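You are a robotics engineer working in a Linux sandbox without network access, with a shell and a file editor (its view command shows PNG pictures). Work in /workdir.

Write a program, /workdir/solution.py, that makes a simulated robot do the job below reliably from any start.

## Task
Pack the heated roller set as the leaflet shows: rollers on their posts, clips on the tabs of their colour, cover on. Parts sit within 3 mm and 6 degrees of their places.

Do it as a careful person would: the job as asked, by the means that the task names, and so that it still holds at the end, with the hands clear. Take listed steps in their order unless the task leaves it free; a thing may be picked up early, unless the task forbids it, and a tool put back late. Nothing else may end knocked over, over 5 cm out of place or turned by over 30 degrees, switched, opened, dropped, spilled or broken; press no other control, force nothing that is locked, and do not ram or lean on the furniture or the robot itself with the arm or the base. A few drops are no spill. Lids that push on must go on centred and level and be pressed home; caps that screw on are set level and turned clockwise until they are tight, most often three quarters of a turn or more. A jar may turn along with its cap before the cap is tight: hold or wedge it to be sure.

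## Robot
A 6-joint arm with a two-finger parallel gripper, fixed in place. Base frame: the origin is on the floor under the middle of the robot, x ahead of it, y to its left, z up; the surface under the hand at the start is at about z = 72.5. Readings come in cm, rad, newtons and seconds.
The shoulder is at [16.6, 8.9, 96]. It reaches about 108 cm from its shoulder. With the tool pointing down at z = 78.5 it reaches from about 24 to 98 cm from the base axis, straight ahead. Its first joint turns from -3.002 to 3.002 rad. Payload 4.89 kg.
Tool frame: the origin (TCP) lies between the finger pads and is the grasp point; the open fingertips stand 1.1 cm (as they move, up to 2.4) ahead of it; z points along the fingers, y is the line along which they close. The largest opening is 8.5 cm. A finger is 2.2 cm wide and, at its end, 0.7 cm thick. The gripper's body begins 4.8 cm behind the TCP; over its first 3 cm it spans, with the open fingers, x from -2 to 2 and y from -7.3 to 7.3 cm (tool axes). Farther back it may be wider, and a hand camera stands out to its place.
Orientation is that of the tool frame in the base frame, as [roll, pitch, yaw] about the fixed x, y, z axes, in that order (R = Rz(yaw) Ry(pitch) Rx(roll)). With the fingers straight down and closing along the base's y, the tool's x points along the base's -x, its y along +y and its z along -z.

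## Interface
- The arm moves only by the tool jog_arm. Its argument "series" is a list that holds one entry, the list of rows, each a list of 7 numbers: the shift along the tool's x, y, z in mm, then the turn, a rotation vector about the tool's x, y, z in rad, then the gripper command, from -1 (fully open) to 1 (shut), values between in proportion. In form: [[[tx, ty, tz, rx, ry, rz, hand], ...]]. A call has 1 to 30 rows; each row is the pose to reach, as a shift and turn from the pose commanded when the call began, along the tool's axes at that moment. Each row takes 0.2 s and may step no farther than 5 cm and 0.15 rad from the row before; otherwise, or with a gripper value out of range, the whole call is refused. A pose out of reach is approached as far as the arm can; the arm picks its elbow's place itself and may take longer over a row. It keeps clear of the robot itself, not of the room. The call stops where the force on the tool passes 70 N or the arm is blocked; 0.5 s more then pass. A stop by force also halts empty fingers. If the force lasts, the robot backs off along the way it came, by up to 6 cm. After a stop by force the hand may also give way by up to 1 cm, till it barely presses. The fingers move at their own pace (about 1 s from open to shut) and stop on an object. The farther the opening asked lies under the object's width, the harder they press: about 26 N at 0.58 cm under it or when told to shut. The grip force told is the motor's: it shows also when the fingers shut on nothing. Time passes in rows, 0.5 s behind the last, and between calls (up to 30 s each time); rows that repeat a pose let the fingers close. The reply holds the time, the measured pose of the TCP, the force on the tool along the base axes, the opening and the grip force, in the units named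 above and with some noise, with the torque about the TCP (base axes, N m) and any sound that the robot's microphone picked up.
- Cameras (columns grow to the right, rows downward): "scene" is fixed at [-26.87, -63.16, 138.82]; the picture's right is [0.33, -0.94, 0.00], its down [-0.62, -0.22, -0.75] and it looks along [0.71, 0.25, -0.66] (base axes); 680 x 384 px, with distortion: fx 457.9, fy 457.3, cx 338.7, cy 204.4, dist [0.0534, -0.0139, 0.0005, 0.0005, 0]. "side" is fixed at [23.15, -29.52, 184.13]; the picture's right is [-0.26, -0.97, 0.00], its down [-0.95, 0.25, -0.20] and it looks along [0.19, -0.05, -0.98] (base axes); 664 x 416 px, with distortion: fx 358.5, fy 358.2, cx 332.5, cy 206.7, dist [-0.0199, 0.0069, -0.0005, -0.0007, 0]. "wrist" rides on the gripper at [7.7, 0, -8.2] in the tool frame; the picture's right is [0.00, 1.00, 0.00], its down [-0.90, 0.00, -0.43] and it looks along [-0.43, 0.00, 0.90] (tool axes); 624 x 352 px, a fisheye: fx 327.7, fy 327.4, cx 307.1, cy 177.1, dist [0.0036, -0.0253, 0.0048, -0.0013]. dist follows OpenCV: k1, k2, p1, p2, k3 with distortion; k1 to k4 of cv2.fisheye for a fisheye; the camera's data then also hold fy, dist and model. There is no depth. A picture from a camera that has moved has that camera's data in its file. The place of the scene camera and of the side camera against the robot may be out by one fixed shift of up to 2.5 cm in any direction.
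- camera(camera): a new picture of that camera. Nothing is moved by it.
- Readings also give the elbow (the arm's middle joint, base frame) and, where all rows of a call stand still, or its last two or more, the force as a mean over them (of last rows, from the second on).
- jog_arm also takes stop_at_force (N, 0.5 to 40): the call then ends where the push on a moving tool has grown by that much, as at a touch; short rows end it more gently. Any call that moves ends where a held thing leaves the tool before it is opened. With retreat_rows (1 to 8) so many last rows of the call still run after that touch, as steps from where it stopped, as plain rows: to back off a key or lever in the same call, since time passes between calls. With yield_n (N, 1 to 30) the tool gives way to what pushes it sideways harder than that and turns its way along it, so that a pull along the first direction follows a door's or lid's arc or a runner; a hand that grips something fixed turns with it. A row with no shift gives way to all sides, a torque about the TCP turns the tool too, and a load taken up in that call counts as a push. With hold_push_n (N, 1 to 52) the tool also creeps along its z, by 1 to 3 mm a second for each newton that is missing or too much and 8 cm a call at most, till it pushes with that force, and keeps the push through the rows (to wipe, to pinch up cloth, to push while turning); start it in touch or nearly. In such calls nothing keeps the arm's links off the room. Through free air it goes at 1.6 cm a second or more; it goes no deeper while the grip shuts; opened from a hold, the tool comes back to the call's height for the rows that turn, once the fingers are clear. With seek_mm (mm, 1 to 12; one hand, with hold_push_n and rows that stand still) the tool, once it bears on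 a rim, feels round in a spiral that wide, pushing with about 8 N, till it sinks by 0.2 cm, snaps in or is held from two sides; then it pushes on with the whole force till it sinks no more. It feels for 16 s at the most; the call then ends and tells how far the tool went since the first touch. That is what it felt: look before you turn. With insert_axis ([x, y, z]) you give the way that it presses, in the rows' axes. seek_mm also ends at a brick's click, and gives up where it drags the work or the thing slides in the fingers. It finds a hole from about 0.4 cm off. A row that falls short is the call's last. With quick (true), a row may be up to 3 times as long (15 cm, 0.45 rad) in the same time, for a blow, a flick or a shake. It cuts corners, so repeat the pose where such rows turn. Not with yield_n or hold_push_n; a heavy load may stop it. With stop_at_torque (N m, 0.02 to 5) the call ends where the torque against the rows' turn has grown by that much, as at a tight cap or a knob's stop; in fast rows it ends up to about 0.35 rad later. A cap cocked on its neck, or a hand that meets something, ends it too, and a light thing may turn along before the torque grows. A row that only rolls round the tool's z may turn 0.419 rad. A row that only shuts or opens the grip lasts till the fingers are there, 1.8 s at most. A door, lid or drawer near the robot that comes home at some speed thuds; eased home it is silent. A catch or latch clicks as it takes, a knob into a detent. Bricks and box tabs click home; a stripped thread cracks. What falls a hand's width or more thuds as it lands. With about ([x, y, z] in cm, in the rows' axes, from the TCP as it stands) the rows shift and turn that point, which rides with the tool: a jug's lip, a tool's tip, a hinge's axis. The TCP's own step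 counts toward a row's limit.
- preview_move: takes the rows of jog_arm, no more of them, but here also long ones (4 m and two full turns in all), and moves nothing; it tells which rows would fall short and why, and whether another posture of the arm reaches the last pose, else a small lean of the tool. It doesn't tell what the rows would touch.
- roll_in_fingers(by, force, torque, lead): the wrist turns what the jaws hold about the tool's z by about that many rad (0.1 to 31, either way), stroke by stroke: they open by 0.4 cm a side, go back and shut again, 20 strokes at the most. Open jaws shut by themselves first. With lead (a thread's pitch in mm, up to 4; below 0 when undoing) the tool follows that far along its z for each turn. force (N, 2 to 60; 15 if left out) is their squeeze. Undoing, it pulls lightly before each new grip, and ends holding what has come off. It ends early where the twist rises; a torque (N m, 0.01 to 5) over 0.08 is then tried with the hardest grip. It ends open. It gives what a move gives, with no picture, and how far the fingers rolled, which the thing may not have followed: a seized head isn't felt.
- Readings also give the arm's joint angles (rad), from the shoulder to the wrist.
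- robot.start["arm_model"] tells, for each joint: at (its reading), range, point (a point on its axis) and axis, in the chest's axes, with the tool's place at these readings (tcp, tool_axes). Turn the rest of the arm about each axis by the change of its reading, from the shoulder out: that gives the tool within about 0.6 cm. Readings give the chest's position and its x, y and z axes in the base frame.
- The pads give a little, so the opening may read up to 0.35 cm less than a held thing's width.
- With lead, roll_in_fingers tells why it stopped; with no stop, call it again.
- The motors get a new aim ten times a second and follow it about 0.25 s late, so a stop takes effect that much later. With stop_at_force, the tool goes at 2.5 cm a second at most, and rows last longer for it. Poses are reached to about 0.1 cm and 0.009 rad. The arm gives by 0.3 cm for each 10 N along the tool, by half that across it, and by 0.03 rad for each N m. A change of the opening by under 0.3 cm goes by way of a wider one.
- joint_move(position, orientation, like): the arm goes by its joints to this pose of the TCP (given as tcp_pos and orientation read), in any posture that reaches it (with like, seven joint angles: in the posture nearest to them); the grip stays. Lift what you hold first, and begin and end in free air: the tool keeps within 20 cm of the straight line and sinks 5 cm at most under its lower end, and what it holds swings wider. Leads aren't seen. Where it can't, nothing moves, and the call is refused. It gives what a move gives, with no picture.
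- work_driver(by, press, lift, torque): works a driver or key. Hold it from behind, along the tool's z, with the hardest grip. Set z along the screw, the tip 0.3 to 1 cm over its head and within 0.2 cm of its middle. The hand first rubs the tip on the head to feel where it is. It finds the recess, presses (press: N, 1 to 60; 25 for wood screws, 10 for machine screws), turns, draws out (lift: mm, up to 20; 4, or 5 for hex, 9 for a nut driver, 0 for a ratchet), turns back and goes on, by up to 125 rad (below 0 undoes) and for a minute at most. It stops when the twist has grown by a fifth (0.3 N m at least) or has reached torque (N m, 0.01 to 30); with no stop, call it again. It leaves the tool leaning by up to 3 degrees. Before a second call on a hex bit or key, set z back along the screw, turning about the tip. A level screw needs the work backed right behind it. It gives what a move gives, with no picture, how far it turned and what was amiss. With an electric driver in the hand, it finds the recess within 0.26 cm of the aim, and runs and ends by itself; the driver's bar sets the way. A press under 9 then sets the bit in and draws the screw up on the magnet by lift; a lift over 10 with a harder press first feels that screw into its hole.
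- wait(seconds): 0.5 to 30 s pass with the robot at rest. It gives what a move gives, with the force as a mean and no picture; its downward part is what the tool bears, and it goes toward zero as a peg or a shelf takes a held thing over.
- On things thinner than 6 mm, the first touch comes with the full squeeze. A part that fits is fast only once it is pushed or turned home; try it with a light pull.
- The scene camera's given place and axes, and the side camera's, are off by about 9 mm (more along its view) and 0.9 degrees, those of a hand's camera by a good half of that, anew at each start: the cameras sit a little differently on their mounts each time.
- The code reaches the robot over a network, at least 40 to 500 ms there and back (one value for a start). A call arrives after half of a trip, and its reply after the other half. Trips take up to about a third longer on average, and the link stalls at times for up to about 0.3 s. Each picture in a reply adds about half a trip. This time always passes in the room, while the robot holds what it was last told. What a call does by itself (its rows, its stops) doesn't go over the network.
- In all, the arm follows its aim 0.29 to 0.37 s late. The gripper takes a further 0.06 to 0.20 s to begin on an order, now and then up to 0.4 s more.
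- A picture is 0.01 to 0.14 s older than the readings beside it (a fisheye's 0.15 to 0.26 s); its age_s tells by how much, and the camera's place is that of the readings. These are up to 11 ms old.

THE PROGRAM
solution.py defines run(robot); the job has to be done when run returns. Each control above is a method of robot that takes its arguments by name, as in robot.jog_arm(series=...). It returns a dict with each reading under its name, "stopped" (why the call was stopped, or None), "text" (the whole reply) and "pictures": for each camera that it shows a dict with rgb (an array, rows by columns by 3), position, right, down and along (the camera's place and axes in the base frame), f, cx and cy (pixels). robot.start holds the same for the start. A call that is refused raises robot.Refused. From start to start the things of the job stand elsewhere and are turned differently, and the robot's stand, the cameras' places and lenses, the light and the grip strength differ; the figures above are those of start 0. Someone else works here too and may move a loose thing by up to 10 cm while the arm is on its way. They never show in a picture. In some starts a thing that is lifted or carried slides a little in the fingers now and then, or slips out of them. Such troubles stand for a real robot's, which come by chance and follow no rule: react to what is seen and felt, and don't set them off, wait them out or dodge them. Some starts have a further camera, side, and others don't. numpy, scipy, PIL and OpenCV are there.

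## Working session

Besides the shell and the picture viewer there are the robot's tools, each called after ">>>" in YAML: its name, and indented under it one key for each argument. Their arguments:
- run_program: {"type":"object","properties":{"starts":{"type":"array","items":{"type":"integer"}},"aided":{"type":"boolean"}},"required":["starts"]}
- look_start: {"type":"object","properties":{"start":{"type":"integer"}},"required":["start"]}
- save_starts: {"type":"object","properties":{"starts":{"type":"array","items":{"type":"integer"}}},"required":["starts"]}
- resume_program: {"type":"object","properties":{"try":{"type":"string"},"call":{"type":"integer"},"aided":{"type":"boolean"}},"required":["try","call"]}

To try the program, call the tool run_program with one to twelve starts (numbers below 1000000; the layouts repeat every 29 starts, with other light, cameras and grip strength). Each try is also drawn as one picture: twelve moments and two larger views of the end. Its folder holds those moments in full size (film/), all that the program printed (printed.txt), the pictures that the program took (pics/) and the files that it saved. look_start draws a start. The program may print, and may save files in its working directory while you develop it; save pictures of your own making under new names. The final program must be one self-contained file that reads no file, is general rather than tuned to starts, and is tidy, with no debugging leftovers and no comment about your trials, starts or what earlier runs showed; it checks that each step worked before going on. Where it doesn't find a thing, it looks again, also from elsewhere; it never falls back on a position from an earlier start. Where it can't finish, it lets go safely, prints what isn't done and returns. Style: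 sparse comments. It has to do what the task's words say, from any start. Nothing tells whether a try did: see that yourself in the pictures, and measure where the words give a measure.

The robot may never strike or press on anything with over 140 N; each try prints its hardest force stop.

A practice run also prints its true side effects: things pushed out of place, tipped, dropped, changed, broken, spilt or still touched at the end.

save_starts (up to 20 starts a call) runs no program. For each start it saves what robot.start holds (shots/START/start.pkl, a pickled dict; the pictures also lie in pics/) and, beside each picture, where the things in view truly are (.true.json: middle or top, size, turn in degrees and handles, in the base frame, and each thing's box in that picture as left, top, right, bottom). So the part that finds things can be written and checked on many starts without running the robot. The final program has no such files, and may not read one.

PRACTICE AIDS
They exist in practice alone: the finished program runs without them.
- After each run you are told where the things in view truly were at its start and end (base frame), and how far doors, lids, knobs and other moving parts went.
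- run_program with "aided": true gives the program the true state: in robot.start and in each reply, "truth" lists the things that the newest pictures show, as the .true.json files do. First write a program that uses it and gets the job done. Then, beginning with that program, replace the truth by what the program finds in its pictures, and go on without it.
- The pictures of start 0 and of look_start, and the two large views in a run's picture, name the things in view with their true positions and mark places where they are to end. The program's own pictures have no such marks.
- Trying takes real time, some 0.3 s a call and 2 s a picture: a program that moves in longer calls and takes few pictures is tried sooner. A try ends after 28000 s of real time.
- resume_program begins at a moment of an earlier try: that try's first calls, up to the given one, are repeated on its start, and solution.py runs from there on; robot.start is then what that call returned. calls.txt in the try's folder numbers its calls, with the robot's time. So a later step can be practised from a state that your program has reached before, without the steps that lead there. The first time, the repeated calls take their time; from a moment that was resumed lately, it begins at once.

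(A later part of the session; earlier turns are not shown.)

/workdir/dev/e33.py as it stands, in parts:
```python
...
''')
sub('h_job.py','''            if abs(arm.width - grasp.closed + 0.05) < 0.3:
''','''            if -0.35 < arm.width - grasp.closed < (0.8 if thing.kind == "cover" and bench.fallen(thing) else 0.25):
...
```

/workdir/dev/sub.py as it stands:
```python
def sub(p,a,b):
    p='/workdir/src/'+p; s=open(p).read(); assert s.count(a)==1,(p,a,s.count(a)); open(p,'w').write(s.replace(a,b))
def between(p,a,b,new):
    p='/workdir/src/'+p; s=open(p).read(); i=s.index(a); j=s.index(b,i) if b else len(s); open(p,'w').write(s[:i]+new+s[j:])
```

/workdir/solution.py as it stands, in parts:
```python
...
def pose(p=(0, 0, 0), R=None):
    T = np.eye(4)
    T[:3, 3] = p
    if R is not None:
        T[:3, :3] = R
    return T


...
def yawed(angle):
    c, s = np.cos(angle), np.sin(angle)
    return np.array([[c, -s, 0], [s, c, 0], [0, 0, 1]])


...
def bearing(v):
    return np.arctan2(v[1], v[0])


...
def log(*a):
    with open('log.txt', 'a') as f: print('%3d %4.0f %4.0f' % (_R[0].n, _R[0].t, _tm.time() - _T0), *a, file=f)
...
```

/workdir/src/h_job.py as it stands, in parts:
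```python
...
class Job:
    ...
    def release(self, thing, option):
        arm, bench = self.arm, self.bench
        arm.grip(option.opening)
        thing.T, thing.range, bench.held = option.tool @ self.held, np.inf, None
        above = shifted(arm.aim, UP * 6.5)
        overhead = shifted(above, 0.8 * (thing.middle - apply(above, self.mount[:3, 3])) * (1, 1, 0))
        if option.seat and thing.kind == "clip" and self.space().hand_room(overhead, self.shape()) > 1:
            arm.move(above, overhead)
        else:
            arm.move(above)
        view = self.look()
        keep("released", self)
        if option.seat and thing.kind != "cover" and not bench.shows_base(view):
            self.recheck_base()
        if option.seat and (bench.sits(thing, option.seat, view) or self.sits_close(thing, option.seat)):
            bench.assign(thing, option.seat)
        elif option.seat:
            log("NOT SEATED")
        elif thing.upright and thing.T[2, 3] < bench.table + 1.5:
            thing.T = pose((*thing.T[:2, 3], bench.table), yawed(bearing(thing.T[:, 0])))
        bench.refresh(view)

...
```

View /workdir/view/a.png

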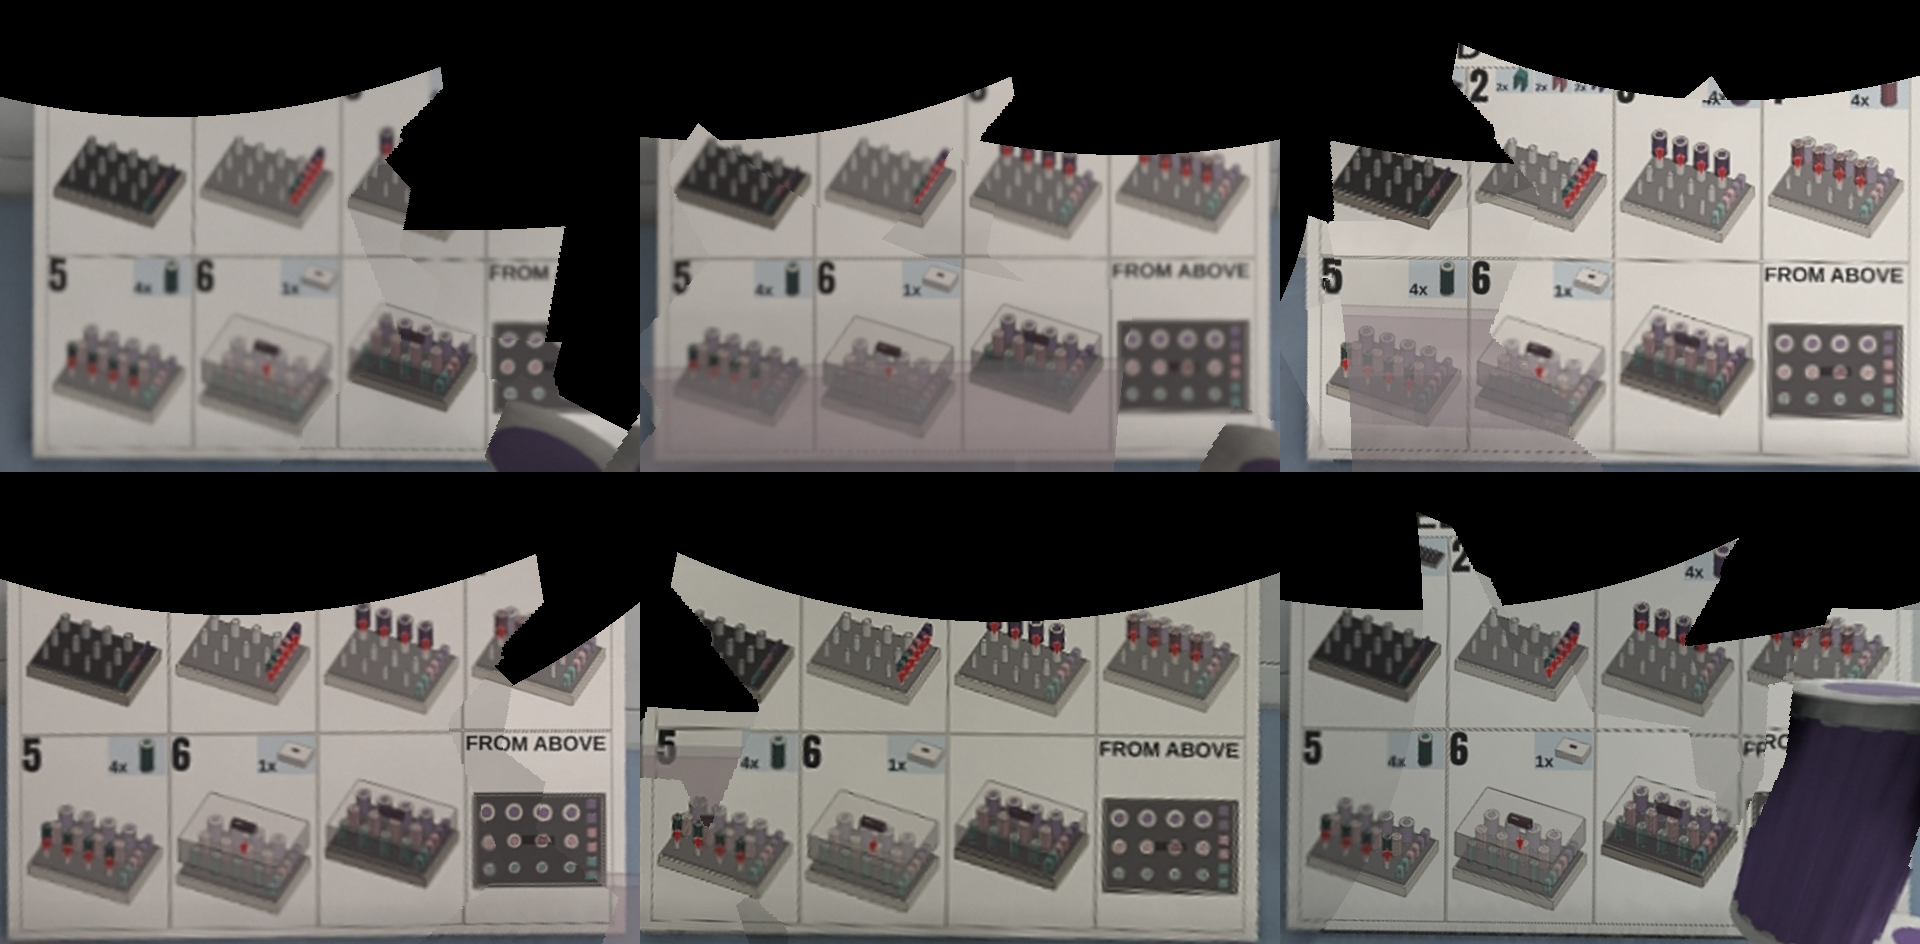

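```bash
cd /workdir/dev; cat > e34.py <<'E'
from sub import *
sub('h_job.py','''        elif option.seat:
            log("NOT SEATED")
        elif thing.upright and thing.T[2, 3] < bench.table + 1.5:
            thing.T = pose((*thing.T[:2, 3], bench.table), yawed(bearing(thing.T[:, 0])))
''','''        elif not option.seat and thing.upright and thing.T[2, 3] < bench.table + 1.5:
            thing.T = pose((*thing.T[:2, 3], bench.table), yawed(bearing(thing.T[:, 0])))
        if option.seat and not thing.seat: log("NOT SEATED")
''')
E
python e34.py; cat > clean.py <<'E'
import ast,glob
src=''.join(open(f).read() for f in sorted(glob.glob('/workdir/src/*.py')))
def noisy(n): return isinstance(n,ast.Expr) and isinstance(n.value,ast.Call) and getattr(n.value.func,'id',None) in ('log','keep')
drop=set()
for n in ast.walk(ast.parse(src)):
    if noisy(n) or isinstance(n,ast.If) and not n.orelse and all(map(noisy,n.body)): drop|=set(range(n.lineno,n.end_lineno+1))
out=''.join(l for i,l in enumerate(src.splitlines(True),1) if i not in drop)
tree=ast.parse(out)
open('/workdir/solution.py','w').write(out)
# unused locals, names and long lines
for f in ast.walk(tree):
    if isinstance(f,ast.FunctionDef):
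        st={n.id for n in ast.walk(f) if isinstance(n,ast.Name) and isinstance(n.ctx,ast.Store)}|{a.arg for a in f.args.args}
        ld={n.id for n in ast.walk(f) if isinstance(n,ast.Name) and isinstance(n.ctx,ast.Load)}
        if st-ld-{'_','self'}: print('unused',f.name,st-ld-{'_','self'})
used={n.id for n in ast.walk(tree) if isinstance(n,ast.Name) and isinstance(n.ctx,ast.Load)}|{n.attr for n in ast.walk(tree) if isinstance(n,ast.Attribute) and isinstance(n.ctx,ast.Load)}
defs={n.name for n in ast.walk(tree) if isinstance(n,(ast.FunctionDef,ast.ClassDef))}|{n.id for s in tree.body if isinstance(s,ast.Assign) for n in ast.walk(s) if isinstance(n,ast.Name) and isinstance(n.ctx,ast.Store)}|{n.attr for n in ast.walk(tree) if isinstance(n,ast.Attribute) and isinstance(n.ctx,ast.Store)}|{(a.asname or a.name) for s in tree.body if isinstance(s,(ast.Import,ast.ImportFrom)) for a in s.names}
print('never used',{d for d in defs-used if not d.startswith('__')})
print('lines',out.count('\n'),'long',[(i,len(l)) for i,l in enumerate(out.splitlines(),1) if len(l)>120])
E
python clean.py; sed -n 75,150p ../src/b_view.py
```

```text
unused sits {'there'}
never used {'run'}
lines 1694 long [(372, 126), (455, 126), (567, 124), (715, 124), (901, 126), (1178, 121), (1199, 121), (1248, 122), (1343, 121), (1467, 124), (1613, 123), (1665, 121), (1677, 121)]
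        return self.p + rays * (z - self.p[2]) / np.minimum(rays[..., 2:], -1e-3)

    def sample(self, image, points):
        pixels = self.project(points)
        return map_coordinates(image, [pixels[..., 1], pixels[..., 0]], order=1)

    def sees(self, points):
        return self.sample(self.open, np.atleast_2d(points)) > 0.99

    def paint(self, solids, grow=0):
        """A mask of what these convex solids cover."""
        mask = np.zeros(self.size[::-1], np.uint8)
        for corners in solids:
            if ((corners - self.p) @ self.R[:, 2]).min() > 0:
                outline = cv2.convexHull(np.round(self.project(corners) * 8).astype(np.int32))
                cv2.fillConvexPoly(mask, outline, 1, shift=3)
        if grow:
            mask = cv2.dilate(mask, cv2.getStructuringElement(cv2.MORPH_ELLIPSE, (2 * grow + 1,) * 2))
        return mask.astype(np.float32)

    def edges(self, points, across, span):
        """Where the light rises most along each direction: offsets, their contrast, and if in view."""
        steps = np.linspace(-span, span, 31)
        lines = points[:, None] + across[:, None] * steps[:, None]
        light = self.sample(self.light, lines)
        rise = gaussian_filter1d(light, 1.5, axis=1, order=1, mode="nearest")
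        k, i = np.clip(rise.argmax(axis=1), 1, 29), np.arange(len(points))
        before, peak, after = rise[i, k - 1], rise[i, k], rise[i, k + 1]
        fine = np.clip((before - after) / 2 / np.minimum(before - 2 * peak + after, -1e-6), -1, 1)
        contrast = light[i, np.minimum(k + 6, 30)] - light[i, np.maximum(k - 6, 0)]
        return steps[k] + fine * span / 15, contrast, self.sees(lines).all(axis=1)


class Plan:
    """A square grid on a level, to see pictures as from straight above."""

    def __init__(self, centre, z, half, cell):
        self.cell = cell
        steps = np.arange(-half, half, cell)
        x, y = np.meshgrid(centre[0] + steps, centre[1] + steps)
        self.points = np.dstack([x, y, np.full_like(x, z)])

    def warp(self, view, *images):
        pixels = view.project(self.points).astype(np.float32)
        return [cv2.remap(np.asarray(image, np.float32), pixels, None, cv2.INTER_LINEAR) for image in images]

    def merge(self, views, *names):
        """Each cell from the nearest view that shows it."""
        nearest = np.full(self.points.shape[:2], np.inf)
        layers = np.zeros((len(names), *nearest.shape), np.float32)
        for view in views:
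            shown, *warped = self.warp(view, view.open, *(getattr(view, name) for name in names))
            distance = np.where(shown > 0.99, np.linalg.norm(self.points - view.p, axis=2), np.inf)
            layers = np.where(distance < nearest, warped, layers)
            nearest = np.minimum(nearest, distance)
        return layers

    def mean(self, image, region, reach, yaw=0.0):
        """The mean of an image over region(x, y), laid at each cell with the given yaw."""
        count = int(reach / self.cell) + 1
        x, y = np.meshgrid(*[np.arange(-count, count + 1) * self.cell] * 2)
        c, s = np.cos(yaw), np.sin(yaw)
        kernel = region(c * x + s * y, c * y - s * x).astype(np.float32)
        return fftconvolve(image, kernel[::-1, ::-1] / kernel.sum(), "same")

    def best(self, score, yaws):
        """The highest of score(yaw) over all cells and yaws: its value, point and yaw."""
        peaks = []
        for yaw in yaws:
            _, value, _, (column, row) = cv2.minMaxLoc(score(yaw))
            peaks.append((value, self.points[row, column], yaw))
        return max(peaks, key=lambda peak: peak[0])
```

```bash
cd /workdir; ls; ls src dev; cat dev/clean.py; wc -l solution.py src/*.py
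```

```text
dev
pics
runs
shots
solution.py
src
start0
view
dev:
__pycache__
ba1.pkl
ba1.py
build.sh
clean.py
col.py
e1.py
e2.py
e30.py
e31.py
e32.py
e33.py
e34.py
ev.sh
ev2.sh
geo.py
joints.npy
kin.py
lib.py
mont.py
mv.py
mv2.py
p1.py
q1.py
q10.py
q11.py
q12.py
q13.py
q14.py
q2.py
q20.py
q21.py
q22.py
q23.py
q24.py
q25.py
q26.py
q27.py
q28.py
q29.py
q3.py
q30.py
q31.py
q4.py
q5.py
q6.py
q7.py
q8.py
q9.py
self.npy
shape.py
shape2.py
shim.py
sub.py
t1.py
t10.py
t11.py
t12.py
t13.py
t14.py
t2.py
t20.py
t21.py
t22.py
t23.py
t24.py
t25.py
t26.py
t27.py
t28.py
t29.py
t3.py
t4.py
t5.py
t6.py
t7.py
t8.py
t9.py
v1.py
v2.py
v3.py
x_preview.py
x_setup.py
x_survey.py

src:
a_core.py
b_view.py
c_base.py
d_things.py
e_bench.py
f_arm.py
g_plan.py
h_job.py
import ast,glob
src=''.join(open(f).read() for f in sorted(glob.glob('/workdir/src/*.py')))
def noisy(n): return isinstance(n,ast.Expr) and isinstance(n.value,ast.Call) and getattr(n.value.func,'id',None) in ('log','keep')
drop=set()
for n in ast.walk(ast.parse(src)):
    if noisy(n) or isinstance(n,ast.If) and not n.orelse and all(map(noisy,n.body)): drop|=set(range(n.lineno,n.end_lineno+1))
out=''.join(l for i,l in enumerate(src.splitlines(True),1) if i not in drop)
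tree=ast.parse(out)
open('/workdir/solution.py','w').write(out)
# unused locals, names and long lines
for f in ast.walk(tree):
    if isinstance(f,ast.FunctionDef):
        st={n.id for n in ast.walk(f) if isinstance(n,ast.Name) and isinstance(n.ctx,ast.Store)}|{a.arg for a in f.args.args}
        ld={n.id for n in ast.walk(f) if isinstance(n,ast.Name) and isinstance(n.ctx,ast.Load)}
        if st-ld-{'_','self'}: print('unused',f.name,st-ld-{'_','self'})
used={n.id for n in ast.walk(tree) if isinstance(n,ast.Name) and isinstance(n.ctx,ast.Load)}|{n.attr for n in ast.walk(tree) if isinstance(n,ast.Attribute) and isinstance(n.ctx,ast.Load)}
defs={n.name for n in ast.walk(tree) if isinstance(n,(ast.FunctionDef,ast.ClassDef))}|{n.id for s in tree.body if isinstance(s,ast.Assign) for n in ast.walk(s) if isinstance(n,ast.Name) and isinstance(n.ctx,ast.Store)}|{n.attr for n in ast.walk(tree) if isinstance(n,ast.Attribute) and isinstance(n.ctx,ast.Store)}|{(a.asname or a.name) for s in tree.body if isinstance(s,(ast.Import,ast.ImportFrom)) for a in s.names}
print('never used',{d for d in defs-used if not d.startswith('__')})
print('lines',out.count('\n'),'long',[(i,len(l)) for i,l in enumerate(out.splitlines(),1) if len(l)>120])
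  1694 solution.py
   161 src/a_core.py
   146 src/b_view.py
   112 src/c_base.py
   205 src/d_things.py
   327 src/e_bench.py
   123 src/f_arm.py
   183 src/g_plan.py
   473 src/h_job.py
  3424 total
```

```bash
cd /workdir; sed -n 1,620p solution.py
```

```text
"""Packs the heated roller set: clips, then large, medium and small rollers, then the cover.

Lengths are in cm, angles in rad, poses are 4 x 4 matrices in the robot's base frame.
"""
import collections
import functools
import itertools

import cv2
import numpy as np
from scipy.ndimage import gaussian_filter1d, map_coordinates
from scipy.signal import fftconvolve
from scipy.spatial.distance import cdist
from scipy.spatial.transform import Rotation

DEG = np.pi / 180
UP = np.array([0.0, 0.0, 1.0])
TABLE_GUESS = 72.5

COLOURS = ("purple", "pink", "teal")
ROLLER_LENGTH = 6.0
ROLLER_RADIUS = {"purple": 1.8, "pink": 1.45, "teal": 1.15}
DISC_RADIUS = {"purple": 0.97, "pink": 0.78, "teal": 0.59}
RIM = 0.46
CLIP_HALF, CLIP_HEIGHT = 0.9, 3.4
KNOB_HALF, KNOB_LEVEL = np.array([2.94, 0.78, 1.07]), 8.71
COVER_HALF, COVER_HEIGHT = np.array([13.3, 9.3]), 7.7
GRIP_LEVEL = {"clip": 2.1, "roller": 4.1, "cover": KNOB_LEVEL}
LEAFLET_HALF, LEAFLET_HEIGHT, LEAFLET_DEPTH, LEAFLET_SLOPE = 21.4, 27.5, 19.5, 60 * DEG

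# The base's own frame: origin on the table under its middle, x toward the tabs.
BODY_HALF, LEDGE = np.array([13.5, 9.5]), 3.0
DECK_HALF, DECK, DECK_ROUND = np.array([12.825, 8.825]), 3.8, 0.28
POST_X, POST_TOP = (-10.2, -4.6, 1.0, 6.6), 8.1
POST_Y = {"purple": 5.61, "pink": -0.2, "teal": -5.61}
POST_RADIUS = {"purple": 1.04, "pink": 0.78, "teal": 0.5}
TAB_X, TAB_TOP = 10.81, 6.15
TAB_Y = {"purple": (7.2, 4.32), "pink": (1.44, -1.44), "teal": (-4.32, -7.2)}


# ---------------------------------------------------------------- geometry

def pose(p=(0, 0, 0), R=None):
    T = np.eye(4)
    T[:3, 3] = p
    if R is not None:
        T[:3, :3] = R
    return T


def turn(vector):
    return Rotation.from_rotvec(vector).as_matrix()


def rotvec(R):
    return Rotation.from_matrix(R[:3, :3]).as_rotvec()


def yawed(angle):
    c, s = np.cos(angle), np.sin(angle)
    return np.array([[c, -s, 0], [s, c, 0], [0, 0, 1]])


def inverse(T):
    return pose(-T[:3, 3] @ T[:3, :3], T[:3, :3].T)


def apply(T, points):
    return np.asarray(points, float) @ T[:3, :3].T + T[:3, 3]


def shifted(T, shift):
    return pose(T[:3, 3] + shift, T[:3, :3])


def unit(v):
    return v / np.maximum(np.linalg.norm(v, axis=-1, keepdims=True), 1e-9)


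def wrap(angle):
    return (angle + np.pi) % (2 * np.pi) - np.pi


def bearing(v):
    return np.arctan2(v[1], v[0])


def apart(A, B):
    return np.linalg.norm(A[:2, 3] - B[:2, 3])


def alike(A, B, distance, angle):
    return apart(A, B) < distance and np.linalg.norm(rotvec(inverse(A) @ B)) < angle


def raised(T, height):
    return shifted(T, UP * max(height - T[2, 3], 0))


def tool_axes(heading, lean=0.0):
    """Fingers down, the camera looking toward the heading; lean tips the fingers that way."""
    return yawed(heading) @ turn([0, -lean, 0]) @ np.diag([-1.0, 1.0, -1.0])


def box(xs, ys, zs):
    return np.array(list(itertools.product(xs, ys, zs)), float)


def ring(count):
    angles = np.linspace(0, 2 * np.pi, count, endpoint=False)
    return np.c_[np.cos(angles), np.sin(angles), np.zeros(count)]


def cylinder(radius, low, high):
    return np.vstack([ring(20) * radius + UP * z for z in (low, high)])


def sight(start, toward):
    """Points along a line of sight."""
    return start + np.outer(np.arange(0.5, 30), unit(toward - start))


def ramp(x, zero, one):
    return np.clip((x - zero) / (one - zero), 0, 1)


def minimise(misses, x, scale=np.inf, rounds=8, nudge=1e-3):
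    """Least squares in which misses well over scale count for little."""
    def cost(r):
        return (r * r).sum() if scale == np.inf else np.log1p((r / scale) ** 2).sum()

    x = np.array(x, float)
    r = misses(x)
    for _ in range(rounds):
        J = np.array([misses(x + step) - r for step in np.eye(len(x)) * nudge]).T / nudge
        weighted = J.T / (1 + (r / scale) ** 2)
        step = np.linalg.solve(weighted @ J + 1e-6 * np.eye(len(x)), -weighted @ r)
        for shrink in (1, 0.4, 0.1):
            trial = misses(x + shrink * step)
            if cost(trial) < cost(r):
                x, r = x + shrink * step, trial
                break
        else:
            break
        if abs(step).max() < 2e-3:
            break
    return x, r


def fingertip(opening):
    """How far the fingertips stand ahead of the TCP."""
    return np.interp(opening, (0, 2, 4.25, 6.5, 8.5), (2.4, 2.4, 2.15, 1.75, 1.1))


def finger_boxes(opening, closed=None):
    tip, y = fingertip(closed or opening), opening / 2
    return [((-x, x), (side * near, side * far), (tip - back, tip - front))
            for side in (1, -1)
            for x, near, far, front, back in ((1.1, y, y + 0.7, 0, 3.8), (0.65, y, y + 1.4, 0.6, 4.1),
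                                              (1.8, y, y + 3.0, 4.1, 5.5),
                                              (1.8, y / 2, y / 2 + 5.3, 5.5, 9.0))]


# ---------------------------------------------------------------- pictures

def tints(rgb):
    """Per pixel: magenta against green, and blue against red."""
    r, g, b = np.log(cv2.GaussianBlur(rgb.astype(np.float32), (0, 0), 0.6) + 6).transpose(2, 0, 1)
    return r + b - 2 * g, b - r


def table_tint(rgb):
    """The tint of the blue-grey table top, against which all colours are judged."""
    magenta, blue = tints(rgb)
    light = rgb[..., 1]
    plain = (light > 60) & (light < 235)
    plain &= blue > np.percentile(blue[plain], 55)
    samples = np.c_[magenta[plain], blue[plain]]
    centre = np.median(samples, axis=0)
    everything = np.c_[magenta.ravel(), blue.ravel()]
    for _ in range(5):
        centre = everything[np.linalg.norm(everything - centre, axis=1) < 0.07].mean(axis=0)
    return centre


class View:
    """One picture of the wrist camera, with what each pixel looks like."""

    def __init__(self, picture, tool, opening, mount, tint):
        self.tool, self.opening = tool, opening
        self.focal = np.array([picture["f"], picture.get("fy", picture["f"])], float)
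        self.middle = np.array([picture["cx"], picture["cy"]], float)
        self.dist = np.array(picture["dist"], float)
        self.remount(mount)
        self.rgb = picture["rgb"]
        self.size = np.array(self.rgb.shape[1::-1])
        magenta, blue = tints(self.rgb)
        magenta, blue = magenta - np.float32(tint[0]), blue - np.float32(tint[1])
        green = self.rgb[..., 1].astype(np.float32)
        self.open = 1 - self.paint([apply(tool, box(*b)) for b in finger_boxes(opening)], 3)
        bare = (np.hypot(magenta, blue) < 0.09) & (green > 45) & (self.open > 0)
        level = np.median(green[bare]) if bare.sum() > 2000 else np.percentile(green, 75)
        self.light = green / np.float32(level)
        self.table = (bare & (self.light > 0.55)).astype(np.float32)
        self.dark = ramp(self.light, 0.75, 0.55)
        self.pale = 1 - self.dark
        self.white = ramp(self.light, 0.65, 0.85) * ramp(blue, -0.08, -0.16) * ramp(abs(magenta), 0.28, 0.16)
        weight = np.maximum(magenta, 0.01) ** 3
        hue = cv2.GaussianBlur(blue * weight, (0, 0), 1.5) / cv2.GaussianBlur(weight, (0, 0), 1.5)
        purple = ramp(hue, -0.22, -0.16)
        self.colour = {"purple": ramp(magenta, 0.1, 0.5) * purple,
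                       "pink": ramp(magenta, 0.08, 0.36) * (1 - purple),
                       "teal": ramp(-magenta, 0.1, 0.5)}

    def remount(self, mount):
        T = self.tool @ mount
        self.R, self.p = T[:3, :3], T[:3, 3]

    def project(self, points):
        q = (np.asarray(points, float) - self.p) @ self.R
        r = np.maximum(np.hypot(q[..., 0], q[..., 1]), 1e-9)
        angle = np.arctan2(r, q[..., 2])
        bent = angle * np.polyval([*self.dist[::-1], 1], np.minimum(angle, 1.2) ** 2)
        return q[..., :2] * (bent / r)[..., None] * self.focal + self.middle

    def rays(self, pixels):
        n = (np.asarray(pixels, float) - self.middle) / self.focal
        bent = np.maximum(np.linalg.norm(n, axis=-1, keepdims=True), 1e-9)
        angle = bent
        for _ in range(5):
            angle = bent / np.polyval([*self.dist[::-1], 1], angle ** 2)
        return np.concatenate([n / bent * np.sin(angle), np.cos(angle)], axis=-1) @ self.R.T

    def on_level(self, pixels, z):
        rays = self.rays(pixels)
        return self.p + rays * (z - self.p[2]) / np.minimum(rays[..., 2:], -1e-3)

    def sample(self, image, points):
        pixels = self.project(points)
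        return map_coordinates(image, [pixels[..., 1], pixels[..., 0]], order=1)

    def sees(self, points):
        return self.sample(self.open, np.atleast_2d(points)) > 0.99

    def paint(self, solids, grow=0):
        """A mask of what these convex solids cover."""
        mask = np.zeros(self.size[::-1], np.uint8)
        for corners in solids:
            if ((corners - self.p) @ self.R[:, 2]).min() > 0:
                outline = cv2.convexHull(np.round(self.project(corners) * 8).astype(np.int32))
                cv2.fillConvexPoly(mask, outline, 1, shift=3)
        if grow:
            mask = cv2.dilate(mask, cv2.getStructuringElement(cv2.MORPH_ELLIPSE, (2 * grow + 1,) * 2))
        return mask.astype(np.float32)

    def edges(self, points, across, span):
        """Where the light rises most along each direction: offsets, their contrast, and if in view."""
        steps = np.linspace(-span, span, 31)
        lines = points[:, None] + across[:, None] * steps[:, None]
        light = self.sample(self.light, lines)
        rise = gaussian_filter1d(light, 1.5, axis=1, order=1, mode="nearest")
        k, i = np.clip(rise.argmax(axis=1), 1, 29), np.arange(len(points))
        before, peak, after = rise[i, k - 1], rise[i, k], rise[i, k + 1]
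        fine = np.clip((before - after) / 2 / np.minimum(before - 2 * peak + after, -1e-6), -1, 1)
        contrast = light[i, np.minimum(k + 6, 30)] - light[i, np.maximum(k - 6, 0)]
        return steps[k] + fine * span / 15, contrast, self.sees(lines).all(axis=1)


class Plan:
    """A square grid on a level, to see pictures as from straight above."""

    def __init__(self, centre, z, half, cell):
        self.cell = cell
        steps = np.arange(-half, half, cell)
        x, y = np.meshgrid(centre[0] + steps, centre[1] + steps)
        self.points = np.dstack([x, y, np.full_like(x, z)])

    def warp(self, view, *images):
        pixels = view.project(self.points).astype(np.float32)
        return [cv2.remap(np.asarray(image, np.float32), pixels, None, cv2.INTER_LINEAR) for image in images]

    def merge(self, views, *names):
        """Each cell from the nearest view that shows it."""
        nearest = np.full(self.points.shape[:2], np.inf)
        layers = np.zeros((len(names), *nearest.shape), np.float32)
        for view in views:
            shown, *warped = self.warp(view, view.open, *(getattr(view, name) for name in names))
            distance = np.where(shown > 0.99, np.linalg.norm(self.points - view.p, axis=2), np.inf)
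            layers = np.where(distance < nearest, warped, layers)
            nearest = np.minimum(nearest, distance)
        return layers

    def mean(self, image, region, reach, yaw=0.0):
        """The mean of an image over region(x, y), laid at each cell with the given yaw."""
        count = int(reach / self.cell) + 1
        x, y = np.meshgrid(*[np.arange(-count, count + 1) * self.cell] * 2)
        c, s = np.cos(yaw), np.sin(yaw)
        kernel = region(c * x + s * y, c * y - s * x).astype(np.float32)
        return fftconvolve(image, kernel[::-1, ::-1] / kernel.sum(), "same")

    def best(self, score, yaws):
        """The highest of score(yaw) over all cells and yaws: its value, point and yaw."""
        peaks = []
        for yaw in yaws:
            _, value, _, (column, row) = cv2.minMaxLoc(score(yaw))
            peaks.append((value, self.points[row, column], yaw))
        return max(peaks, key=lambda peak: peak[0])


# ---------------------------------------------------------------- the base, the table, the leaflet

def deck_edges(base, view, span):
    """Points of the dark deck's outline against the white body, with the side each belongs to."""
    eye = apply(inverse(base), view.p)
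    found, normals, offsets = [], [], []
    for axis, side in itertools.product((0, 1), (1, -1)):
        half, length = DECK_HALF[axis], DECK_HALF[1 - axis] - 1.2
        slant = (half - side * eye[axis]) / (eye[2] - DECK)
        top = DECK_ROUND * (np.hypot(1, slant) - 1 - slant) + slant * (DECK - LEDGE)
        normal, along = side * np.eye(3)[axis], np.eye(3)[1 - axis]
        offset = half + max(top, 0)
        points = apply(base, normal * offset + np.outer(np.arange(-length, length, 0.4), along) + UP * LEDGE)
        across = np.tile(base[:3, :3] @ normal, (len(points), 1))
        shift, contrast, seen = view.edges(points, across, span)
        points = points + across * shift[:, None]
        good = seen & (contrast > 0.3) & (view.sample(view.dark, points - 0.45 * across) > 0.7)
        found.append(points[good])
        normals += [normal] * good.sum()
        offsets += [offset] * good.sum()
    return np.vstack(found), np.reshape(normals, (-1, 3)), np.array(offsets)


def fit_base(base, views):
    """The base's pose refined on the deck's outline, and how many points agree on each of its sides."""
    start, x = base, np.zeros(3)
    for span in (0.9, 0.5, 0.35):
        points, normals, offsets = zip(*(deck_edges(base, view, span) for view in views))
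        points, normals, offsets = np.vstack(points), np.vstack(normals), np.concatenate(offsets)

        def moved(x):
            return start @ pose((x[0], x[1], 0), yawed(x[2] / 10))

        def misses(x):
            return np.r_[(apply(inverse(moved(x)), points) * normals).sum(axis=1) - offsets, 0.05 * x]

        x, left = minimise(misses, x, span / 6)
        base = moved(x)
    return base, (normals[abs(left[:-3]) < 0.12] @ ring(4).T > 0.5).sum(axis=0)


def spans_corner(sides, least):
    return min(sides[:2] + sides[2:]) >= least


def find_base(views, near, table):
    plan = Plan(near, table + 3.4, 48, 0.4)
    dark, pale = plan.merge(views, "dark", "pale")

    def band(inner, outer):
        def region(x, y):
            out = np.maximum(abs(x) - DECK_HALF[0], abs(y) - DECK_HALF[1])
            return (out > inner) & (out < outer)
        return region

    def score(yaw):
        return plan.mean(dark - pale, band(-1.4, -0.1), 17, yaw) + plan.mean(pale - dark, band(0.1, 1.4), 17, yaw)

    value, point, yaw = plan.best(score, np.arange(0, 180, 4) * DEG)
    if value < 0.6:
        return None
    rough = pose((*point[:2], table), yawed(yaw))
    base, sides = max((fit_base(rough @ pose(shift), views) for shift in box((0, 1.2, -1.2, 2.4, -2.4), (0, 1.2, -1.2), [0])),
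                      key=lambda fit: np.sqrt(fit[1]).sum())
    if not spans_corner(sides, 20):
        return None

    def tabs_match(T):
        return sum(view.sample(view.colour[c], apply(T, box([TAB_X], TAB_Y[c], (5.0, 5.5, 6.0)))).sum()
                   for view in views for c in COLOURS)

    return max(base, base @ pose(R=yawed(np.pi)), key=tabs_match)


def find_table(views, base):
    """The table top's outline, as a convex polygon."""
    plan = Plan(base[:3, 3], base[2, 3], 100, 1.0)
    bare = cv2.morphologyEx(plan.merge(views, "table")[0].round().astype(np.uint8), cv2.MORPH_OPEN, np.ones((2, 2)))
    around = np.linalg.norm(plan.points - base[:3, 3], axis=2) < 15
    _, labels = cv2.connectedComponents(bare | around, connectivity=4)
    cells = plan.points[(labels == labels[around][0]) & (bare > 0)]
    return cv2.boxPoints(cv2.minAreaRect(cells[:, :2].astype(np.float32)))


def inside(outline, p):
    """How far inside the outline a point lies."""
    return cv2.pointPolygonTest(outline, (float(p[0]), float(p[1])), True)


def find_leaflet(views, base, outline):
    """The leaflet's frame: origin at the middle of its foot line, y toward its back."""
    plan = Plan(base[:3, 3], base[2, 3], 60, 0.6)
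    bare, white = plan.merge(views, "table", "white")
    corners = np.round((outline - plan.points[0, 0, :2]) / plan.cell).astype(np.int32)
    local = abs(apply(inverse(base), plan.points)[..., :2])
    white = white * cv2.fillConvexPoly(np.zeros_like(white), corners, 1) * (local > BODY_HALF + 1.5).any(axis=2)

    def sheet(x, y):
        return (abs(x) < LEAFLET_HALF) & (y > 0) & (y < 3.5)

    def around(x, y):
        return (abs(x) < LEAFLET_HALF + 2.5) & (y > -2.5) & (y < 3.5) & ~sheet(x, y)

    def score(yaw):
        return plan.mean(white - bare, sheet, 25, yaw) + plan.mean(bare - white, around, 25, yaw)

    _, _, yaw = plan.best(score, np.arange(0, 360, 5) * DEG)
    value, point, yaw = plan.best(score, yaw + np.arange(-4, 5) * DEG)
    return pose(point, yawed(yaw)) if value > 0.8 else None


# ---------------------------------------------------------------- shapes

class Solid:
    """An upright box in its own frame, its corners rounded in plan; a slope cuts off its front."""

    def __init__(self, T, half, low, high, rounding=0.0, slope=None):
        self.T, self.half, self.rounding, self.slope = T, np.array(half, float), rounding, slope
        self.low, self.high, self.back = low, high, inverse(T)
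        self.centre = apply(T, UP * (low + high) / 2)
        self.radius = np.linalg.norm([*half, (high - low) / 2])
        self.top = self.centre[2] + abs(T[2, :3]) @ [*half, (high - low) / 2]

    def gap(self, points):
        q = apply(self.back, points)
        plan = abs(q[..., :2]) - self.half + self.rounding
        side = np.linalg.norm(np.maximum(plan, 0), axis=-1) + np.minimum(plan.max(axis=-1), 0) - self.rounding
        end = np.maximum(q[..., 2] - self.high, self.low - q[..., 2])
        gap = np.hypot(np.maximum(side, 0), np.maximum(end, 0)) + np.minimum(np.maximum(side, end), 0)
        if self.slope:
            gap = np.maximum(gap, q[..., 2] * np.cos(self.slope) - (q[..., 1] + self.half[1]) * np.sin(self.slope))
        return gap

    def corners(self):
        x, y = self.half
        if self.rounding >= x:
            return apply(self.T, cylinder(x, self.low, self.high))
        corners = box((-x, x), (-y, y), (self.low, self.high))
        if self.slope:
            corners[:, 1] = np.maximum(corners[:, 1], corners[:, 2] / np.tan(self.slope) - y)
        return apply(self.T, corners)


def clip_pieces():
    w, h, r, slot, ceiling = 0.87, CLIP_HEIGHT, 0.6, 0.54, 2.72
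    arch = [(side * (w - r + r * np.cos(a)), h - r + r * np.sin(a)) for side in (1, -1) for a in np.linspace(0, np.pi / 2, 4)]
    legs = [[(side * y, z) for y in (slot, w) for z in (0, h - r)] for side in (1, -1)]
    return [np.array([(x, y, z) for y, z in profile for x in (-w, w)])
            for profile in [arch + [(w, ceiling), (-w, ceiling)]] + legs]


def knob_piece():
    r = 0.32
    corner = KNOB_HALF - (r, r + 0.045, r) + r * unit(box((0, 1), (0, 1), (0, 1))[1:])
    return np.vstack([corner * sides for sides in box((1, -1), (1, -1), (1, -1))]) + UP * KNOB_LEVEL


PIECES = {"clip": clip_pieces(), "cover": [knob_piece()]}


class Thing:
    """A roller, a clip or the cover. Its frame has the origin under its foot; a clip's slot runs along x."""

    def __init__(self, kind, colour):
        self.kind, self.colour = kind, colour
        self.T, self.seat, self.lost, self.range, self.views = None, None, True, np.inf, []
        self.attempts = self.searches = 0
        self.step = colour if kind == "roller" else kind
        self.radius = {"roller": ROLLER_RADIUS[colour], "clip": CLIP_HALF, "cover": KNOB_HALF[1]}[kind]
        self.level = {"roller": ROLLER_LENGTH / 2, "clip": CLIP_HEIGHT / 2, "cover": KNOB_LEVEL}[kind]

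    def __str__(self):
        return "the cover" if self.kind == "cover" else f"a {self.colour} {self.kind}"

    @property
    def middle(self):
        return apply(self.T, UP * self.level)

    @property
    def upright(self):
        return self.T[2, 2] > np.cos(12 * DEG)

    def solids(self, T=None):
        T = self.T if T is None else T
        if self.kind == "cover":
            return [Solid(T, COVER_HALF, 0, COVER_HEIGHT),
                    Solid(T, KNOB_HALF[:2], COVER_HEIGHT, KNOB_LEVEL + KNOB_HALF[2])]
        return [Solid(T, [self.radius] * 2, 0, 2 * self.level, self.radius * (self.kind == "roller"))]

    def find_top(self, view):
        """Moves a standing roller under its top disc, if the picture shows that."""
        top = apply(self.T, UP * ROLLER_LENGTH)
        centre = measure_disc(view, self.colour, top, 0.9)
        if centre is not None:
            self.T = shifted(self.T, centre - top)
        return centre is not None

    def orient(self, views, habit):
        """Turns a fallen roller end for end if its disc shows at the other end; habit decides if neither shows."""
        axis = self.T[:3, 2]
        vote = 0.05 * np.sign(axis @ habit)
        for view, side in itertools.product(views, (1, -1)):
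            spots = apply(self.T, 0.3 * ring(6) + UP * self.level * (1 + side))
            facing = side * unit(view.p - spots[0]) @ axis
            if facing > 0.3 and view.sees(spots).all():
                vote += side * facing * (view.sample(view.colour[self.colour], spots).mean() - 0.45)
        if vote < 0:
            self.T = self.T @ pose(UP * ROLLER_LENGTH, turn([np.pi, 0, 0]))

    def outline(self, patch, T):
        """Signed distance, over a patch, to the edge of the thing's coloured part."""
        if self.kind != "roller":
            return np.min([patch.distance(apply(T, piece)) for piece in PIECES[self.kind]], axis=0)
        body = patch.distance(apply(T, cylinder(self.radius - 0.06, RIM + 0.16, ROLLER_LENGTH - RIM)))
        eye = apply(inverse(T), patch.eye)[2]
        near = ROLLER_LENGTH - RIM if eye > self.level else 0
        body = np.maximum(body, -patch.distance(apply(T, cylinder(self.radius, near, near + RIM))))
        if eye < ROLLER_LENGTH + 0.5:
            return body
        return np.minimum(body, patch.distance(apply(T, ring(20) * DISC_RADIUS[self.colour] + UP * ROLLER_LENGTH)))


class Patch:
    """A small undistorted cut-out of one colour, to compare outlines with."""
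    SIDE = 56

    def __init__(self, view, colour, centre, radius, hiding=(), rivals=()):
        self.eye, self.radius = view.p, radius
        forward = unit(centre - view.p)
        right = unit(np.cross(view.R[:, 1], forward))
        self.R = np.c_[right, np.cross(forward, right), forward]
        self.focal = self.SIDE / 2 * np.linalg.norm(centre - view.p) / radius
        steps = np.arange(self.SIDE) - (self.SIDE - 1) / 2
        self.grid = np.dstack(np.meshgrid(steps, steps)).reshape(-1, 2)
        points = view.p + np.c_[self.grid / self.focal, np.ones(len(self.grid))] @ self.R.T
        self.seen = view.sample(view.colour[colour], points)
        self.usable = view.sample(view.open * (1 - view.paint(hiding, 2)), points) > 0.99
        self.doubtful = view.sample(view.paint(rivals, 2), points) > 0.01
        self.blur = max(0.5 * self.focal / view.focal[0], 0.5)

    def distance(self, corners):
        q = (corners - self.eye) @ self.R
        q = q[:, :2] / q[:, 2:] * self.focal
        hull = q[cv2.convexHull(q.astype(np.float32), returnPoints=False).ravel()]
        normals = unit((np.roll(hull, -1, axis=0) - hull)[:, ::-1] * [1, -1])
        return (normals @ self.grid.T - (hull * normals).sum(axis=1)[:, None]).max(axis=0)

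    def drawn(self, thing, T, soften=1.0):
        return 1 / (1 + np.exp(np.clip(thing.outline(self, T) / (soften * self.blur), -30, 30)))

    def misses(self, drawn):
        """Colour that is not drawn counts only where nothing else can be its source."""
        return self.usable * np.where(self.doubtful, np.maximum(drawn - self.seen, 0), drawn - self.seen)


def match(thing, patches, T):
    """How well the thing at T explains its colour in the patches, from 0 to 1."""
    near = np.concatenate([patch.usable & (thing.outline(patch, T) < 0.4 * patch.SIDE / patch.radius) for patch in patches])
    drawn = [patch.drawn(thing, T) for patch in patches]
    misses = np.concatenate([patch.misses(d) for patch, d in zip(patches, drawn)])[near]
    drawn = np.concatenate(drawn)[near]
    seen = drawn - misses
    return 1 - misses @ misses / (drawn @ drawn + seen @ seen + 1e-6) if drawn.sum() > 20 else 0.0


def fit_outline(thing, patches, start, freedoms, axes=np.eye(3), stiffness=0.3):
    """Moves the thing from start till its outline fits. Freedoms 0-2 shift along the axes, 3-5 turn about them."""
    middle = apply(start, UP * thing.level)

    def placed(x):
        change = np.zeros(6)
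        change[list(freedoms)] = x
        R = turn(axes @ change[3:] / 2)
        return pose(middle + axes @ change[:3] - R @ middle, R) @ start

    x = np.zeros(len(freedoms))
    for soften in (3.0, 1.0):
        x, _ = minimise(lambda x: np.concatenate([p.misses(p.drawn(thing, placed(x), soften)) for p in patches]
                                                 + [np.multiply(stiffness, x)]), x, nudge=0.01)
    return match(thing, patches, placed(x)), placed(x)


def measure_disc(view, colour, centre, span=0.6):
    """The centre of the coloured disc on top of a standing roller, on the level of centre, or None."""
    across, radius = ring(32), DISC_RADIUS[colour]
    for reach in (span, 0.4):
        shift, contrast, seen = view.edges(centre + across * radius, across, reach * DISC_RADIUS[colour])
        if seen.sum() < 28:
            return None
        terms = np.c_[across[:, :2], np.ones(32)][seen]
        x, left = minimise(lambda x: terms @ x - shift[seen], np.zeros(3), 0.05)
        centre, radius = centre + (x[0], x[1], 0), radius + x[2]
    round_enough = np.percentile(abs(left), 85) < 0.07 and abs(radius / DISC_RADIUS[colour] - 1) < 0.16
    tinted = view.sample(view.colour[colour], centre + across * radius * 0.35).mean() > 0.4
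    ringed = np.percentile(contrast[seen], 15) > 0.08
    return centre if round_enough and tinted and ringed else None


def find_discs(view, colour, z):
    height = view.p[2] - z
    plan = Plan(view.p, z, 1.2 * height, max(height / 220, 0.1))
    tinted, light = plan.warp(view, view.colour[colour], view.light)
    disc, rim = DISC_RADIUS[colour], ROLLER_RADIUS[colour]
    contrast = (plan.mean(light, lambda x, y: abs(np.hypot(x, y) - (disc + rim) / 2) < (rim - disc) / 3, rim)
                - plan.mean(light, lambda x, y: np.hypot(x, y) < 0.8 * disc, rim))
    score = contrast * ramp(plan.mean(tinted, lambda x, y: np.hypot(x, y) < 0.6 * disc, rim), 0.2, 0.5)
    peaks = (score > 0.12) & (score == cv2.dilate(score, np.ones((11, 11))))
    found = []
    for point in plan.points[peaks]:
        centre = measure_disc(view, colour, point)
        if centre is not None and all(np.linalg.norm(centre - other) > 1 for other in found):
```

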